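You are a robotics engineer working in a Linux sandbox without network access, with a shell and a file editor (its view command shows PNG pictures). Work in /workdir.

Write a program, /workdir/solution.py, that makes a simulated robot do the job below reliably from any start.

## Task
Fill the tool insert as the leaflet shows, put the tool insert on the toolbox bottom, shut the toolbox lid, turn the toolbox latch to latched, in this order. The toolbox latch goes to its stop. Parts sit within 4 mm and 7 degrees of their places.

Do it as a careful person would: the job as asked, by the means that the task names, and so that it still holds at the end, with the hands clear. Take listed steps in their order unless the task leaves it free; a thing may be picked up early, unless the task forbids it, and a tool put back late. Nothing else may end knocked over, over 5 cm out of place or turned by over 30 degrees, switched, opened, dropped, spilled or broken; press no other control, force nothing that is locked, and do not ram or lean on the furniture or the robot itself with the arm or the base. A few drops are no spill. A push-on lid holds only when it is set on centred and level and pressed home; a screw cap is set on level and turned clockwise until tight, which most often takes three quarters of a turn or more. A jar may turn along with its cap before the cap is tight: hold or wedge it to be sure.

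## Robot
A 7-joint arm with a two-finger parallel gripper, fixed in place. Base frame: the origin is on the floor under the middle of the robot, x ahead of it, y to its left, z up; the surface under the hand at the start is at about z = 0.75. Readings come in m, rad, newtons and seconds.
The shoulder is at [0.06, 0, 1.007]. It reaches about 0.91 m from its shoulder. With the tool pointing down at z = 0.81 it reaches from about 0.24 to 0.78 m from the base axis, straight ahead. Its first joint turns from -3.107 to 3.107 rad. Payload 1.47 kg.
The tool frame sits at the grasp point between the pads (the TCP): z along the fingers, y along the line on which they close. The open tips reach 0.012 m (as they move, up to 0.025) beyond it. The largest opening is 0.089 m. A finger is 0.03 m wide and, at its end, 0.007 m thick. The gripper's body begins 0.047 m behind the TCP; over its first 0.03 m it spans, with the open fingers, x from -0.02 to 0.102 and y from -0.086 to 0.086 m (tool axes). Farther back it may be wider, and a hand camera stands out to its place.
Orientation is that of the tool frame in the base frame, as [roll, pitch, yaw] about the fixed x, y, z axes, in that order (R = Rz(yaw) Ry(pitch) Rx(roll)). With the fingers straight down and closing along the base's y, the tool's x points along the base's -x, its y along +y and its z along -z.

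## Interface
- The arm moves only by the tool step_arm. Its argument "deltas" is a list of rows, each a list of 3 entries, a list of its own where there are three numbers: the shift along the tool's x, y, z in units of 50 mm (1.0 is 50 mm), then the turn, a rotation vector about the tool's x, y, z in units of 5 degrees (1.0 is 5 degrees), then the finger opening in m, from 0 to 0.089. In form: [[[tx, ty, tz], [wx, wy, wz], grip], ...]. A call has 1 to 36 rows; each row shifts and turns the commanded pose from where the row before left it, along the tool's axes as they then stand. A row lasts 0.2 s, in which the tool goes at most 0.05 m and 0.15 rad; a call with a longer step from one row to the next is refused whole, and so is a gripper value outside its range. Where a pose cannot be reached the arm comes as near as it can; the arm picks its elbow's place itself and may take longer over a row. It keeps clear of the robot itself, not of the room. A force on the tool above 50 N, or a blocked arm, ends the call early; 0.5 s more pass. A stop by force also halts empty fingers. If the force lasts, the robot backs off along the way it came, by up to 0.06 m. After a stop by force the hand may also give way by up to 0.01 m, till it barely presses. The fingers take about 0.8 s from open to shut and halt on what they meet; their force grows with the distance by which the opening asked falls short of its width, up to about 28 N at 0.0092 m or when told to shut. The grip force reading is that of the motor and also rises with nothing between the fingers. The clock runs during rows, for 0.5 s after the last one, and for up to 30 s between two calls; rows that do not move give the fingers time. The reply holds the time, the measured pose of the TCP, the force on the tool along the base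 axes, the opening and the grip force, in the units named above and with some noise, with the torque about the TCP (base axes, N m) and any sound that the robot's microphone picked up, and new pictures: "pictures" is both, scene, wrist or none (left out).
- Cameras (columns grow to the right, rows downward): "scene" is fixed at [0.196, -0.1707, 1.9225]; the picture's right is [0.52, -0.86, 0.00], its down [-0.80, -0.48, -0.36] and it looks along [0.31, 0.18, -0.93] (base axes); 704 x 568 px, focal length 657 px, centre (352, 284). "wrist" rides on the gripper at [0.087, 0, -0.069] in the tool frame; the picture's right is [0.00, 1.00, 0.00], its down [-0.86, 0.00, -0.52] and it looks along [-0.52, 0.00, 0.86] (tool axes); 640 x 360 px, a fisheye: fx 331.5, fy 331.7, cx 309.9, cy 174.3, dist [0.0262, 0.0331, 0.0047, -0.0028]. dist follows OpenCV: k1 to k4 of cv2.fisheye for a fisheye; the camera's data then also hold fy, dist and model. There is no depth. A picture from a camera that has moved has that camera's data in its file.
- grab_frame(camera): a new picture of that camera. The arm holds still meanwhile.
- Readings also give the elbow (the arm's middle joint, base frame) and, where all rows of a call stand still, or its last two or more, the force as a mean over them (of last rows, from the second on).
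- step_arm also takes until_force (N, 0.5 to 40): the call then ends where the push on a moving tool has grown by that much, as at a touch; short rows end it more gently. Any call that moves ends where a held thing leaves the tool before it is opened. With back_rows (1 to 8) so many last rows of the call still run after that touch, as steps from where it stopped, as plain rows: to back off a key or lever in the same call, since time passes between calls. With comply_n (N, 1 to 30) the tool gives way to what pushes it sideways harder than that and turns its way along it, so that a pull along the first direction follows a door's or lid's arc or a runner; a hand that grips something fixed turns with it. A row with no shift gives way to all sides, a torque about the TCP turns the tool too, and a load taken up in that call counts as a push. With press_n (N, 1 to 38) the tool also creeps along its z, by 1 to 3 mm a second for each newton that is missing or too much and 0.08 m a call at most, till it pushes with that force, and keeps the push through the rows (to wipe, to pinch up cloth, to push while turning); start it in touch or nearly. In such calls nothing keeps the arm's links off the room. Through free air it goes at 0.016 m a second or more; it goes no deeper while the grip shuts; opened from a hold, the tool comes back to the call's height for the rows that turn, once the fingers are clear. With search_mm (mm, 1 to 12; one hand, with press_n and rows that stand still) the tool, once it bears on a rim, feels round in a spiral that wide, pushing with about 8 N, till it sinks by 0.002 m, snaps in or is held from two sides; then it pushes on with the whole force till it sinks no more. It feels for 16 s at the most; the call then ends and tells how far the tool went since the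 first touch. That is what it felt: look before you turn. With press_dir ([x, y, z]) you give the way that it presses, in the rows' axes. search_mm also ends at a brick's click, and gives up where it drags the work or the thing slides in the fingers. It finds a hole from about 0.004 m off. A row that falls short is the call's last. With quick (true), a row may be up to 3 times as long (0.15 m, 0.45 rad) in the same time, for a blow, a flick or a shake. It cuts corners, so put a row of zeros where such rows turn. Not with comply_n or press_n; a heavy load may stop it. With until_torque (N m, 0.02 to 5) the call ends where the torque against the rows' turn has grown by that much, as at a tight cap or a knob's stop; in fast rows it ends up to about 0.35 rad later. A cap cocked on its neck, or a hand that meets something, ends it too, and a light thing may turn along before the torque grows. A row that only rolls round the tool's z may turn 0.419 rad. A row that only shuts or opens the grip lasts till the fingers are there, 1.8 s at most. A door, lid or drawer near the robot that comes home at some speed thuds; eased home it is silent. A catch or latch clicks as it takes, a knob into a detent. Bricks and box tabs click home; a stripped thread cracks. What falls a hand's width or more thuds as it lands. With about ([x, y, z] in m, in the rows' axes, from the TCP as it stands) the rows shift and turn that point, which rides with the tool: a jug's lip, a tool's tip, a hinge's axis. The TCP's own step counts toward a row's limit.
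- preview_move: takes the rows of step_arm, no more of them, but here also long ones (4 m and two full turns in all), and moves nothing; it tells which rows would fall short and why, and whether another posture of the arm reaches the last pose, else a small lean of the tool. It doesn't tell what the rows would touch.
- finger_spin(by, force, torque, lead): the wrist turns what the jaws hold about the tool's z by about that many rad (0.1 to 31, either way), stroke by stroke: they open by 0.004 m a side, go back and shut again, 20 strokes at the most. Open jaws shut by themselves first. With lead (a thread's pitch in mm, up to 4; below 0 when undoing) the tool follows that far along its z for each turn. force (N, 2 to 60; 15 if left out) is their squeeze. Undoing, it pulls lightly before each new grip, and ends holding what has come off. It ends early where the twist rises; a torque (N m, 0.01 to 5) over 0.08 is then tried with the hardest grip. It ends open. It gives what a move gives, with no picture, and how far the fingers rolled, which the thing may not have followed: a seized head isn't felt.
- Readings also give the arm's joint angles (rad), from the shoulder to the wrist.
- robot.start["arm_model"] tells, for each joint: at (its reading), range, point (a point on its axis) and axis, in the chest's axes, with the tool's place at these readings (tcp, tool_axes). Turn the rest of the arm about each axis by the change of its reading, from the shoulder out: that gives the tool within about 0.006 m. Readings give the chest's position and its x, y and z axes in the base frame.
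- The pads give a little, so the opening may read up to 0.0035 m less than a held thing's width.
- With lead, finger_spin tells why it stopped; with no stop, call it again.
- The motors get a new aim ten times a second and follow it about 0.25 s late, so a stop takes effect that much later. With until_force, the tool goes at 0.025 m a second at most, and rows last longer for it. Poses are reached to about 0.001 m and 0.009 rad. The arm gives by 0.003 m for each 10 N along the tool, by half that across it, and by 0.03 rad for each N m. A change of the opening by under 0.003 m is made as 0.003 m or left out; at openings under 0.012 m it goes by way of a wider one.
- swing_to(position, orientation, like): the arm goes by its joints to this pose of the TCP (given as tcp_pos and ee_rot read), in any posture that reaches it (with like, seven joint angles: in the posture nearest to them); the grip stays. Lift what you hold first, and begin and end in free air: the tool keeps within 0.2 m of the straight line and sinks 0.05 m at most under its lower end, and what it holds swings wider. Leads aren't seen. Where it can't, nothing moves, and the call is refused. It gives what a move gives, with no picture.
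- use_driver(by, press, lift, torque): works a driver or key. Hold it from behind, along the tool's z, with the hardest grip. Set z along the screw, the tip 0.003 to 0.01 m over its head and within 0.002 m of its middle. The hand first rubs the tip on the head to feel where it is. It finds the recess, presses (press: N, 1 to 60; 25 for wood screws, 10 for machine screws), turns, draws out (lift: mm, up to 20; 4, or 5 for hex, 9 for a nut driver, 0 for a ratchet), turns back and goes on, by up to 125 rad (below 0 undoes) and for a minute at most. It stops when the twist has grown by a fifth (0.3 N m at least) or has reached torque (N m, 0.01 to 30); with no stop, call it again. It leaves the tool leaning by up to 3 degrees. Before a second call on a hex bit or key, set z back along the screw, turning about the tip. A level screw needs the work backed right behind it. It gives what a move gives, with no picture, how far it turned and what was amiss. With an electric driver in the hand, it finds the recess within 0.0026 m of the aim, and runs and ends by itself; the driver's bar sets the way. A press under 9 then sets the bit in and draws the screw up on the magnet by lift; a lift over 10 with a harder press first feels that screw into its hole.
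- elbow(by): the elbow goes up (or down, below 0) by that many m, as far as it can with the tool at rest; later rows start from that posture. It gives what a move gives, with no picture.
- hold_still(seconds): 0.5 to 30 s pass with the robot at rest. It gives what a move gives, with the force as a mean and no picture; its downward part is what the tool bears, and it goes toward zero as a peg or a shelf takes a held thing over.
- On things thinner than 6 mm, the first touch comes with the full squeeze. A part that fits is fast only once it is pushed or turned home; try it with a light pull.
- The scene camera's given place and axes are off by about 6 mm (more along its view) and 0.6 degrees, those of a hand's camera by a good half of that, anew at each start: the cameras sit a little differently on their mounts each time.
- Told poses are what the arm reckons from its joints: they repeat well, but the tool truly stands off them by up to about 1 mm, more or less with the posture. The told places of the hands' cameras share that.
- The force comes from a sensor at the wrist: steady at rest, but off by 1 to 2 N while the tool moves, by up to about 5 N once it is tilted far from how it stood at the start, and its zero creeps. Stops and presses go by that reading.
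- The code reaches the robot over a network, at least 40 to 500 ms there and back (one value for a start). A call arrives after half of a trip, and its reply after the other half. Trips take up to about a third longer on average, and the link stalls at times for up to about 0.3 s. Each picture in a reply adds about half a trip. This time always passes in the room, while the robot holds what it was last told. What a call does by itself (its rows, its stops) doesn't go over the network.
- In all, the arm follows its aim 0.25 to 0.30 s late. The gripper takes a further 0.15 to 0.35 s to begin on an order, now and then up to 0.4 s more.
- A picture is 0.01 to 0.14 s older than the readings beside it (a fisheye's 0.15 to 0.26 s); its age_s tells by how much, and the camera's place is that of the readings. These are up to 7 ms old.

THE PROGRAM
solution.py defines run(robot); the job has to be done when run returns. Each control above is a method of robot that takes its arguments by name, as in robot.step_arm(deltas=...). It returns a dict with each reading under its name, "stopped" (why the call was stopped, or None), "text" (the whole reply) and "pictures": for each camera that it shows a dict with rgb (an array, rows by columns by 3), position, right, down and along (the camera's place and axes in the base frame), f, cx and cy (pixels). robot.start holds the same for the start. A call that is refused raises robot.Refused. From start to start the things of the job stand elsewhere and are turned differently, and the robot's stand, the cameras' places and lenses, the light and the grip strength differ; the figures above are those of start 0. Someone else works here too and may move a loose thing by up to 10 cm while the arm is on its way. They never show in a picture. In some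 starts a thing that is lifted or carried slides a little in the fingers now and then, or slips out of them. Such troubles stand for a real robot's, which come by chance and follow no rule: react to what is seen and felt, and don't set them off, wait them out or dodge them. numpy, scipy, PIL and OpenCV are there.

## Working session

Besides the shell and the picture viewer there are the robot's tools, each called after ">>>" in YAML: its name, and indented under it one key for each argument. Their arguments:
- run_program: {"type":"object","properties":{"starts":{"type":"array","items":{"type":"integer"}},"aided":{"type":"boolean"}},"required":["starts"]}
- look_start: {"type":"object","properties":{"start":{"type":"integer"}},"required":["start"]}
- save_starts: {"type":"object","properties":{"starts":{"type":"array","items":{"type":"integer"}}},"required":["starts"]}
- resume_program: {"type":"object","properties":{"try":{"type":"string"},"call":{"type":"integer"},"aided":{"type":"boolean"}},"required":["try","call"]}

Start 0 reads:
t: 0.0
tcp_pos: [0.3551, 0.1058, 1.1411]
ee_rot: [3.142, 0.0, 3.141]
wrist_force: [0.0, 0.0, 0.0]
moment: [0.0, 0.0, 0.0]
finger_gap: 0.0888
grasp_force: 0.0
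joint angles: [1.288, -0.684, -0.576, 2.002, -0.356, 1.73, -2.379]
elbow: [0.0449, -0.1531, 1.2621]
chest position: [0.0002, 0.0001, 1.0067]
chest axes: [[1.0, 0.0, 0.0], [0.0, 1.0, 0.0], [0.0, 0.0, 1.0]]
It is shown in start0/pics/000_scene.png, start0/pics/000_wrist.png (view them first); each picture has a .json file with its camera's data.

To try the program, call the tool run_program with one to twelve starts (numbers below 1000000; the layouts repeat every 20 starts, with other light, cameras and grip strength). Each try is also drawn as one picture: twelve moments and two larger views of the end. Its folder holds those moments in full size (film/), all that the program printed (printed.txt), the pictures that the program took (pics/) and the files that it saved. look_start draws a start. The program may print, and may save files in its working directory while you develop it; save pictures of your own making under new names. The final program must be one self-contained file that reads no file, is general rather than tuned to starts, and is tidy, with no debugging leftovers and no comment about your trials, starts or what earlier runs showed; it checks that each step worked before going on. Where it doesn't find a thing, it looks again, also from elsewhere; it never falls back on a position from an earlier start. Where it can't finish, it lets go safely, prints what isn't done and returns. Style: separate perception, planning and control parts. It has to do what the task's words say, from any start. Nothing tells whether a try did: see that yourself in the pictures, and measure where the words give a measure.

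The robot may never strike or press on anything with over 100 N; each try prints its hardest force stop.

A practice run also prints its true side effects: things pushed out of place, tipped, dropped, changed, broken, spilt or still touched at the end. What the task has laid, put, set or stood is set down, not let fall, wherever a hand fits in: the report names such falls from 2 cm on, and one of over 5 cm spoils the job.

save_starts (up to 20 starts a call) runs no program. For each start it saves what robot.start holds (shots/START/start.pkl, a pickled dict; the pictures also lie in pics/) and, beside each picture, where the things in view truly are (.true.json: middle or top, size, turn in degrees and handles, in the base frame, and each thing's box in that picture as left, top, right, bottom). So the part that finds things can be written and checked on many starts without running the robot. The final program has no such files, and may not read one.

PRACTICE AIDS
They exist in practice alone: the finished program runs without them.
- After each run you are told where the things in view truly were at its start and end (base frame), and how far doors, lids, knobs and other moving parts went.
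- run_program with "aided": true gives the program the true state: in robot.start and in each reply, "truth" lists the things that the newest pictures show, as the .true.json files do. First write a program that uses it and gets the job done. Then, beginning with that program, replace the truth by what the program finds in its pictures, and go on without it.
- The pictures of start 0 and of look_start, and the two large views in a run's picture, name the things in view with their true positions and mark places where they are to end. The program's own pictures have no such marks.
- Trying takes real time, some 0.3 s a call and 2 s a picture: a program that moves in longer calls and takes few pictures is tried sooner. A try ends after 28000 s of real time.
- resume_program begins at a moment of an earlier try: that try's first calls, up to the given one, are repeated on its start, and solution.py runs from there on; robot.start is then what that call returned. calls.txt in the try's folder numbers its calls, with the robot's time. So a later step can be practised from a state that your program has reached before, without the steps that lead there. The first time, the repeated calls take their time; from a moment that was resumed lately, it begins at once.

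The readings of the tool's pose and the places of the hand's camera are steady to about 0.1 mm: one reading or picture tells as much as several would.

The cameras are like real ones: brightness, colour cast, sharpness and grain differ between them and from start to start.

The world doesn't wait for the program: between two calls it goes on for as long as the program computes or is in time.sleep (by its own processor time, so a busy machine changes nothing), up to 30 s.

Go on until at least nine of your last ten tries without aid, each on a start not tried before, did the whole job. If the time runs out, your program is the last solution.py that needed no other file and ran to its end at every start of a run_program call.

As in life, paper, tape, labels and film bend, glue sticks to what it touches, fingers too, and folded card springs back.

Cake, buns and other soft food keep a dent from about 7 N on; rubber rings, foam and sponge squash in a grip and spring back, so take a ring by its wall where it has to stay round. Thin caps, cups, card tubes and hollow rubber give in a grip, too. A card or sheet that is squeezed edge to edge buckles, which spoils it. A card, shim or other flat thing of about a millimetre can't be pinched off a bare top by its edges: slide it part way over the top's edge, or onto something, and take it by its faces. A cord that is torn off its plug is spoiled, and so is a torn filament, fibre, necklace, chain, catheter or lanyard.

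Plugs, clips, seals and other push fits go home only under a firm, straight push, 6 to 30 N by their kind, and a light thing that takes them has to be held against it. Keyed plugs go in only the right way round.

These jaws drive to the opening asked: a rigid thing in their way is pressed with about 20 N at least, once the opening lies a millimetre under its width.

```bash
cd /workdir; ls -laR . | head -50; cat start0/pics/*.json; nproc; free -g; python3 -c "import cv2, scipy, numpy, sys; print(cv2.__version__, scipy.__version__, numpy.__version__, sys.version)"; pip list 2>/dev/null
```

```text
.:
total 16
drwxr-xr-x  4 agent agent 4096 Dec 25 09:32 .
drwxr-xr-x 22 root  root  4096 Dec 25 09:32 ..
drwxr-xr-x  2 agent agent 4096 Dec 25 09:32 pics
drwxr-xr-x  3 agent agent 4096 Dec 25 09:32 start0

./pics:
total 8
drwxr-xr-x 2 agent agent 4096 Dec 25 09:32 .
drwxr-xr-x 4 agent agent 4096 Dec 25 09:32 ..

./start0:
total 12
drwxr-xr-x 3 agent agent 4096 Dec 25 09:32 .
drwxr-xr-x 4 agent agent 4096 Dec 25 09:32 ..
drwxr-xr-x 2 agent agent 4096 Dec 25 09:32 pics

./start0/pics:
total 984
drwxr-xr-x 2 agent agent   4096 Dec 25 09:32 .
drwxr-xr-x 3 agent agent   4096 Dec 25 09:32 ..
-rw-r--r-- 1 agent agent    195 Jan  1  1970 000_scene.json
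-rw-r--r-- 1 agent agent 632886 Jan  1  1970 000_scene.png
-rw-r--r-- 1 agent agent    271 Jan  1  1970 000_wrist.json
-rw-r--r-- 1 agent agent 356026 Jan  1  1970 000_wrist.png
{"position": [0.196, -0.1707, 1.9225], "right": [0.5164, -0.8564, 0.0], "down": [-0.8, -0.4824, -0.3569], "along": [0.3057, 0.1843, -0.9341], "f": 656.6, "cx": 352.0, "cy": 284.0, "age_s": 0.074}{"position": [0.2693, 0.1052, 1.2114], "right": [-0.0004, 1.0, 0.0004], "down": [0.8553, 0.0002, 0.5181], "along": [0.5181, 0.0005, -0.8553], "f": 331.5, "cx": 309.9, "cy": 174.3, "fy": 331.7, "dist": [0.0262, 0.0331, 0.0047, -0.0028], "model": "fisheye", "age_s": 0.229}2
               total        used        free      shared  buff/cache   available
Mem:               3           0           3           0           0           3
Swap:              0           0           0
4.12.0 1.16.1 2.3.5 3.13.15 (main, Aug  5 2026, 12:25:43) [GCC 15.3.0]
```

View /workdir/start0/pics/000_scene.png

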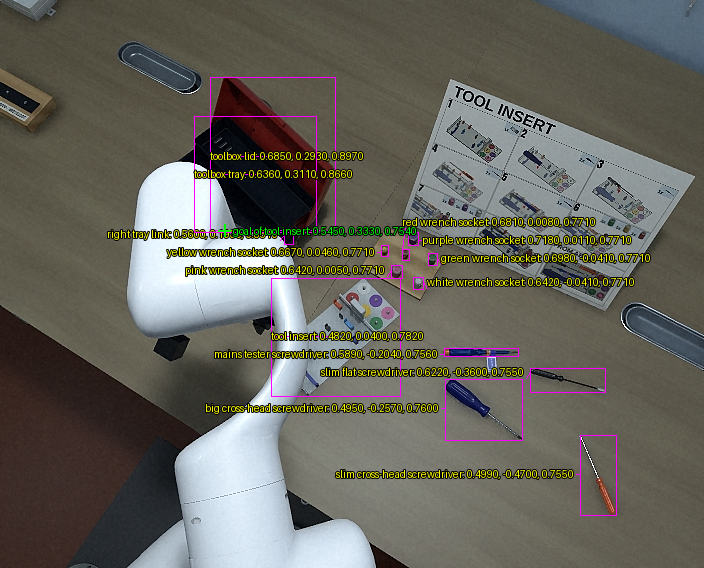

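View /workdir/start0/pics/000_wrist.png

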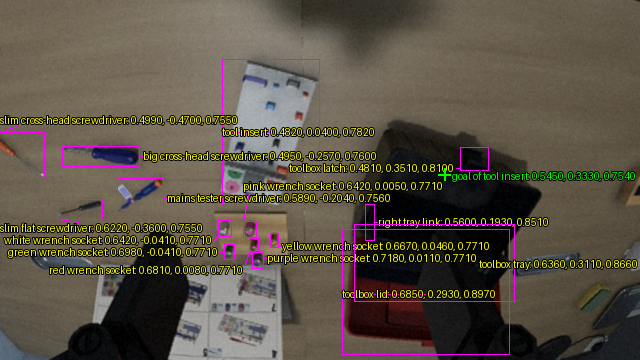

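>>> save_starts:
  starts: [0,1,2,3,4,5,6,7,8,9,10,11,12,13,14,15,16,17,18,19]

```text
shots/0: start.pkl, pics/000_scene.true.json, pics/000_wrist.true.json
shots/1: start.pkl, pics/000_scene.true.json, pics/000_wrist.true.json
shots/2: start.pkl, pics/000_scene.true.json, pics/000_wrist.true.json
shots/3: start.pkl, pics/000_scene.true.json, pics/000_wrist.true.json
shots/4: start.pkl, pics/000_scene.true.json, pics/000_wrist.true.json
shots/5: start.pkl, pics/000_scene.true.json, pics/000_wrist.true.json
shots/6: start.pkl, pics/000_scene.true.json, pics/000_wrist.true.json
shots/7: start.pkl, pics/000_scene.true.json, pics/000_wrist.true.json
shots/8: start.pkl, pics/000_scene.true.json, pics/000_wrist.true.json
shots/9: start.pkl, pics/000_scene.true.json, pics/000_wrist.true.json
shots/10: start.pkl, pics/000_scene.true.json, pics/000_wrist.true.json
shots/11: start.pkl, pics/000_scene.true.json, pics/000_wrist.true.json
shots/12: start.pkl, pics/000_scene.true.json, pics/000_wrist.true.json
shots/13: start.pkl, pics/000_scene.true.json, pics/000_wrist.true.json
shots/14: start.pkl, pics/000_scene.true.json, pics/000_wrist.true.json
shots/15: start.pkl, pics/000_scene.true.json, pics/000_wrist.true.json
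shots/16: start.pkl, pics/000_scene.true.json, pics/000_wrist.true.json
shots/17: start.pkl, pics/000_scene.true.json, pics/000_wrist.true.json
shots/18: start.pkl, pics/000_scene.true.json, pics/000_wrist.true.json
shots/19: start.pkl, pics/000_scene.true.json, pics/000_wrist.true.json
```

```bash
cd /workdir; ls -la shots/0 shots/0/pics; python3 -c "
import json,pickle
for c in ['scene','wrist']:
    d=json.load(open(f'shots/0/pics/000_{c}.true.json'))
    print(type(d))
    if isinstance(d,dict):
        for k,v in d.items(): print(k,v)
    else:
        for v in d: print(v)
s=pickle.load(open('shots/0/start.pkl','rb'))
for k,v in s.items():
    if k!='pictures': print(k,repr(v))
for k,v in s['pictures'].items(): print(k,{a:(b if a!='rgb' else b.shape) for a,b in v.items()})
"
```

```text
shots/0:
total 1864
drwxr-xr-x  3 agent agent    4096 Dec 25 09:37 .
drwxr-xr-x 22 agent agent    4096 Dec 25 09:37 ..
drwxr-xr-x  2 agent agent    4096 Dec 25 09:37 pics
-rw-r--r--  1 agent agent 1893598 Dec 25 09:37 start.pkl

shots/0/pics:
total 992
drwxr-xr-x 2 agent agent   4096 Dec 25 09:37 .
drwxr-xr-x 3 agent agent   4096 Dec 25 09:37 ..
-rw-r--r-- 1 agent agent    195 Jan  1  1970 000_scene.json
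-rw-r--r-- 1 agent agent 636017 Jan  1  1970 000_scene.png
-rw-r--r-- 1 agent agent   3028 Jan  1  1970 000_scene.true.json
-rw-r--r-- 1 agent agent    271 Jan  1  1970 000_wrist.json
-rw-r--r-- 1 agent agent 350530 Jan  1  1970 000_wrist.png
-rw-r--r-- 1 agent agent   3054 Jan  1  1970 000_wrist.true.json
<class 'dict'>
time_s 0.0
things [{'name': 'tool insert', 'centre': [0.482, 0.04, 0.782], 'size': [0.228, 0.101, 0.064], 'yaw': -17.0, 'tilt': 0, 'foot_top_z': [0.75, 0.814], 'handles': [[0.533, 0.025, 0.805]], 'box': [271, 278, 400, 396]}, {'name': 'big cross-head screwdriver', 'centre': [0.495, -0.257, 0.76], 'size': [0.159, 0.028, 0.024], 'yaw': -97.0, 'tilt': 3, 'foot_top_z': [0.744, 0.776], 'box': [445, 379, 522, 440]}, {'name': 'mains tester screwdriver', 'centre': [0.589, -0.204, 0.756], 'size': [0.137, 0.015, 0.013], 'yaw': -58.0, 'tilt': 2, 'foot_top_z': [0.746, 0.765], 'box': [444, 348, 518, 356]}, {'name': 'slim flat screwdriver', 'centre': [0.622, -0.36, 0.755], 'size': [0.135, 0.012, 0.01], 'yaw': -75.0, 'tilt': 0, 'foot_top_z': [0.75, 0.76], 'box': [530, 368, 605, 392]}, {'name': 'slim cross-head screwdriver', 'centre': [0.499, -0.47, 0.755], 'size': [0.136, 0.012, 0.01], 'yaw': 47.0, 'tilt': 3, 'foot_top_z': [0.746, 0.763], 'box': [580, 435, 616, 515]}, {'name': 'red wrench socket', 'centre': [0.681, 0.008, 0.771], 'size': [0.012, 0.012, 0.025], 'yaw': 12.0, 'tilt': 0, 'foot_top_z': [0.759, 0.784], 'box': [402, 249, 409, 260]}, {'name': 'yellow wrench socket', 'centre': [0.667, 0.046, 0.771], 'size': [0.013, 0.013, 0.025], 'yaw': 28.0, 'tilt': 0, 'foot_top_z': [0.759, 0.784], 'box': [381, 245, 388, 256]}, {'name': 'green wrench socket', 'centre': [0.698, -0.041, 0.771], 'size': [0.015, 0.015, 0.025], 'yaw': -90.0, 'tilt': 0, 'foot_top_z': [0.759, 0.784],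 'box': [428, 253, 437, 265]}, {'name': 'white wrench socket', 'centre': [0.642, -0.041, 0.771], 'size': [0.016, 0.016, 0.025], 'yaw': -90.0, 'tilt': 0, 'foot_top_z': [0.759, 0.784], 'box': [413, 277, 423, 289]}, {'name': 'purple wrench socket', 'centre': [0.718, 0.011, 0.771], 'size': [0.017, 0.017, 0.025], 'yaw': 109.0, 'tilt': 0, 'foot_top_z': [0.759, 0.784], 'box': [408, 232, 418, 245]}, {'name': 'pink wrench socket', 'centre': [0.642, 0.005, 0.771], 'size': [0.018, 0.018, 0.025], 'yaw': -90.0, 'tilt': 0, 'foot_top_z': [0.759, 0.784], 'box': [391, 265, 402, 278]}, {'name': 'toolbox bottom', 'top': [0.545, 0.333, 0.754], 'size': [0.232, 0.092], 'yaw': -106.0}, {'name': 'toolbox lid', 'centre': [0.685, 0.293, 0.897], 'handles': [[0.704, 0.288, 0.974]], 'moves': 'turns', 'axis': [0.27, 0.96, 0.0], 'pivot': [0.627, 0.309, 0.845], 'now': 120.0, 'shut_open': [0.0, 120.0], 'box': [210, 77, 335, 230]}, {'name': 'toolbox latch', 'centre': [0.481, 0.351, 0.81], 'handles': [[0.481, 0.351, 0.801]], 'moves': 'turns', 'axis': [-0.27, -0.96, 0.0], 'pivot': [0.482, 0.35, 0.828], 'now': 160.0, 'shut_open': [0.0, 160.0]}, {'name': 'right tray link', 'centre': [0.56, 0.193, 0.851], 'moves': 'turns', 'axis': [0.27, 0.96, 0.0], 'pivot': [0.546, 0.197, 0.833], 'now': 120.0, 'shut_open': [0.0, 120.0], 'box': [284, 229, 293, 244]}, {'name': 'toolbox tray', 'centre': [0.636, 0.311, 0.866], 'moves': 'turns', 'axis': [-0.27, -0.96, 0.0], 'pivot': [0.656, 0.301, 0.881], 'now': 120.0, 'shut_open': [0.0, 120.0], 'box': [194, 116, 316, 232]}]
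<class 'dict'>
time_s 0.0
things [{'name': 'tool insert', 'centre': [0.482, 0.04, 0.782], 'size': [0.228, 0.101, 0.064], 'yaw': -17.0, 'tilt': 0, 'foot_top_z': [0.75, 0.814], 'handles': [[0.533, 0.025, 0.805]], 'box': [222, 59, 319, 205]}, {'name': 'big cross-head screwdriver', 'centre': [0.495, -0.257, 0.76], 'size': [0.159, 0.028, 0.024], 'yaw': -97.0, 'tilt': 3, 'foot_top_z': [0.744, 0.776], 'box': [62, 146, 139, 166]}, {'name': 'mains tester screwdriver', 'centre': [0.589, -0.204, 0.756], 'size': [0.137, 0.015, 0.013], 'yaw': -58.0, 'tilt': 2, 'foot_top_z': [0.746, 0.765], 'box': [117, 178, 163, 213]}, {'name': 'slim flat screwdriver', 'centre': [0.622, -0.36, 0.755], 'size': [0.135, 0.012, 0.01], 'yaw': -75.0, 'tilt': 0, 'foot_top_z': [0.75, 0.76], 'box': [57, 199, 102, 219]}, {'name': 'slim cross-head screwdriver', 'centre': [0.499, -0.47, 0.755], 'size': [0.136, 0.012, 0.01], 'yaw': 47.0, 'tilt': 3, 'foot_top_z': [0.746, 0.763], 'box': [-10, 132, 44, 177]}, {'name': 'red wrench socket', 'centre': [0.681, 0.008, 0.771], 'size': [0.012, 0.012, 0.025], 'yaw': 12.0, 'tilt': 0, 'foot_top_z': [0.759, 0.784], 'box': [249, 238, 258, 252]}, {'name': 'yellow wrench socket', 'centre': [0.667, 0.046, 0.771], 'size': [0.013, 0.013, 0.025], 'yaw': 28.0, 'tilt': 0, 'foot_top_z': [0.759, 0.784], 'box': [270, 233, 278, 247]}, {'name': 'green wrench socket', 'centre': [0.698, -0.041, 0.771], 'size': [0.015, 0.015, 0.025], 'yaw': -90.0, 'tilt': 0, 'foot_top_z': [0.759, 0.784], 'box': [224, 244, 234, 259]}, {'name': 'white wrench socket', 'centre': [0.642, -0.041, 0.771], 'size': [0.016, 0.016, 0.025], 'yaw': -90.0, 'tilt': 0, 'foot_top_z': [0.759, 0.784], 'box': [218, 220, 231, 236]}, {'name': 'purple wrench socket', 'centre': [0.718, 0.011, 0.771], 'size': [0.017, 0.017, 0.025], 'yaw':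 109.0, 'tilt': 0, 'foot_top_z': [0.759, 0.784], 'box': [252, 252, 263, 268]}, {'name': 'pink wrench socket', 'centre': [0.642, 0.005, 0.771], 'size': [0.018, 0.018, 0.025], 'yaw': -90.0, 'tilt': 0, 'foot_top_z': [0.759, 0.784], 'box': [243, 221, 256, 237]}, {'name': 'toolbox bottom', 'top': [0.545, 0.333, 0.754], 'size': [0.232, 0.092], 'yaw': -106.0}, {'name': 'toolbox lid', 'centre': [0.685, 0.293, 0.897], 'handles': [[0.704, 0.288, 0.974]], 'moves': 'turns', 'axis': [0.27, 0.96, 0.0], 'pivot': [0.627, 0.309, 0.845], 'now': 120.0, 'shut_open': [0.0, 120.0], 'box': [342, 229, 509, 354]}, {'name': 'toolbox latch', 'centre': [0.481, 0.351, 0.81], 'handles': [[0.481, 0.351, 0.801]], 'moves': 'turns', 'axis': [-0.27, -0.96, 0.0], 'pivot': [0.482, 0.35, 0.828], 'now': 160.0, 'shut_open': [0.0, 160.0], 'box': [460, 147, 488, 170]}, {'name': 'right tray link', 'centre': [0.56, 0.193, 0.851], 'moves': 'turns', 'axis': [0.27, 0.96, 0.0], 'pivot': [0.546, 0.197, 0.833], 'now': 120.0, 'shut_open': [0.0, 120.0], 'box': [365, 204, 374, 240]}, {'name': 'toolbox tray', 'centre': [0.636, 0.311, 0.866], 'moves': 'turns', 'axis': [-0.27, -0.96, 0.0], 'pivot': [0.656, 0.301, 0.881], 'now': 120.0, 'shut_open': [0.0, 120.0], 'box': [354, 224, 514, 301]}]
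stopped None
text 't: 0.0\ntcp_pos: [0.3551, 0.1058, 1.1411]\nee_rot: [3.142, 0.0, 3.141]\nwrist_force: [0.0, 0.0, 0.0]\nmoment: [0.0, 0.0, 0.0]\nfinger_gap: 0.0888\ngrasp_force: 0.0\njoint angles: [1.288, -0.684, -0.576, 2.002, -0.356, 1.73, -2.379]\nelbow: [0.0449, -0.1531, 1.2621]\nchest position: [0.0002, 0.0001, 1.0067]\nchest axes: [[1.0, 0.0, 0.0], [0.0, 1.0, 0.0], [0.0, 0.0, 1.0]]'
t 0.0
tcp_pos [0.3551, 0.1058, 1.1411]
ee_rot [3.142, 0.0, 3.141]
wrist_force [0.0, 0.0, 0.0]
moment [0.0, 0.0, 0.0]
finger_gap 0.0888
grasp_force 0.0
joint angles [1.288, -0.684, -0.576, 2.002, -0.356, 1.73, -2.379]
elbow [0.0449, -0.1531, 1.2621]
chest position [0.0002, 0.0001, 1.0067]
chest axes [[1.0, 0.0, 0.0], [0.0, 1.0, 0.0], [0.0, 0.0, 1.0]]
arm_model {'at': [1.2884, -0.68452, -0.57631, 2.00154, -0.35692, 1.7298, -2.37871], 'range': [[-3.05433, 3.05433], [-2.02458, 2.05949], [-3.05433, 3.05433], [-0.05236, 3.15905], [-3.05433, 3.05433], [-1.65806, 3.10669], [-3.05433, 3.05433]], 'point': [[0.06, 0.0, 0.0], [0.06, 0.0, 0.0], [0.0084, -0.1779, 0.227], [0.0453, -0.1532, 0.2548], [0.3001, 0.0531, 0.3808], [0.3001, 0.0531, 0.3808], [0.3551, 0.1056, 0.2838]], 'axis': [[0.0, 0.0, 1.0], [-0.9604, 0.2787, 0.0], [-0.1762, -0.6073, 0.7747], [-0.6877, 0.639, 0.3445], [0.7135, 0.6825, 0.1584], [-0.6912, 0.7227, -0.0005], [0.0004, -0.0003, -1.0]], 'slides': [False, False, False, False, False, False, False], 'tcp': [0.3551, 0.1056, 0.134], 'tool_axes': [[-1.0, -0.0001, -0.0004], [-0.0001, 1.0, -0.0003], [0.0004, -0.0003, -1.0]]}
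scene {'position': array([ 0.196 , -0.1707,  1.9225]), 'right': array([ 0.5164, -0.8564,  0.    ]), 'down': array([-0.8   , -0.4824, -0.3569]), 'along': array([ 0.3057,  0.1843, -0.9341]), 'f': 656.6, 'cx': 352.0, 'cy': 284.0, 'age_s': 0.074, 'rgb': (568, 704, 3)}
wrist {'position': array([0.2693, 0.1052, 1.2114]), 'right': array([-4.e-04,  1.e+00,  4.e-04]), 'down': array([8.553e-01, 2.000e-04, 5.181e-01]), 'along': array([ 5.181e-01,  5.000e-04, -8.553e-01]), 'f': 331.5, 'cx': 309.9, 'cy': 174.3, 'fy': 331.7, 'dist': array([ 0.0262,  0.0331,  0.0047, -0.0028]), 'model': 'fisheye', 'age_s': 0.229, 'rgb': (360, 640, 3)}
```

```bash
cd /workdir; mkdir -p v; python3 -c "
import cv2,numpy as np
for g in range(5):
    ims=[cv2.imread(f'shots/{i}/pics/000_scene.png') for i in range(4*g,4*g+4)]
    print([i.shape for i in ims])
    ims=[cv2.resize(i,(704,568)) for i in ims]
    cv2.imwrite(f'v/sc{g}.png',np.vstack([np.hstack(ims[:2]),np.hstack(ims[2:])]))
im=cv2.imread('shots/0/pics/000_scene.png')
cv2.imwrite('v/a.png',cv2.resize(im[60:330,390:704],None,fx=4,fy=4,interpolation=cv2.INTER_CUBIC))
"
```

```text
[(568, 704, 3), (568, 704, 3), (568, 704, 3), (568, 704, 3)]
[(568, 704, 3), (568, 704, 3), (568, 704, 3), (568, 704, 3)]
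[(568, 704, 3), (568, 704, 3), (568, 704, 3), (568, 704, 3)]
[(568, 704, 3), (568, 704, 3), (568, 704, 3), (568, 704, 3)]
[(568, 704, 3), (568, 704, 3), (568, 704, 3), (568, 704, 3)]
```

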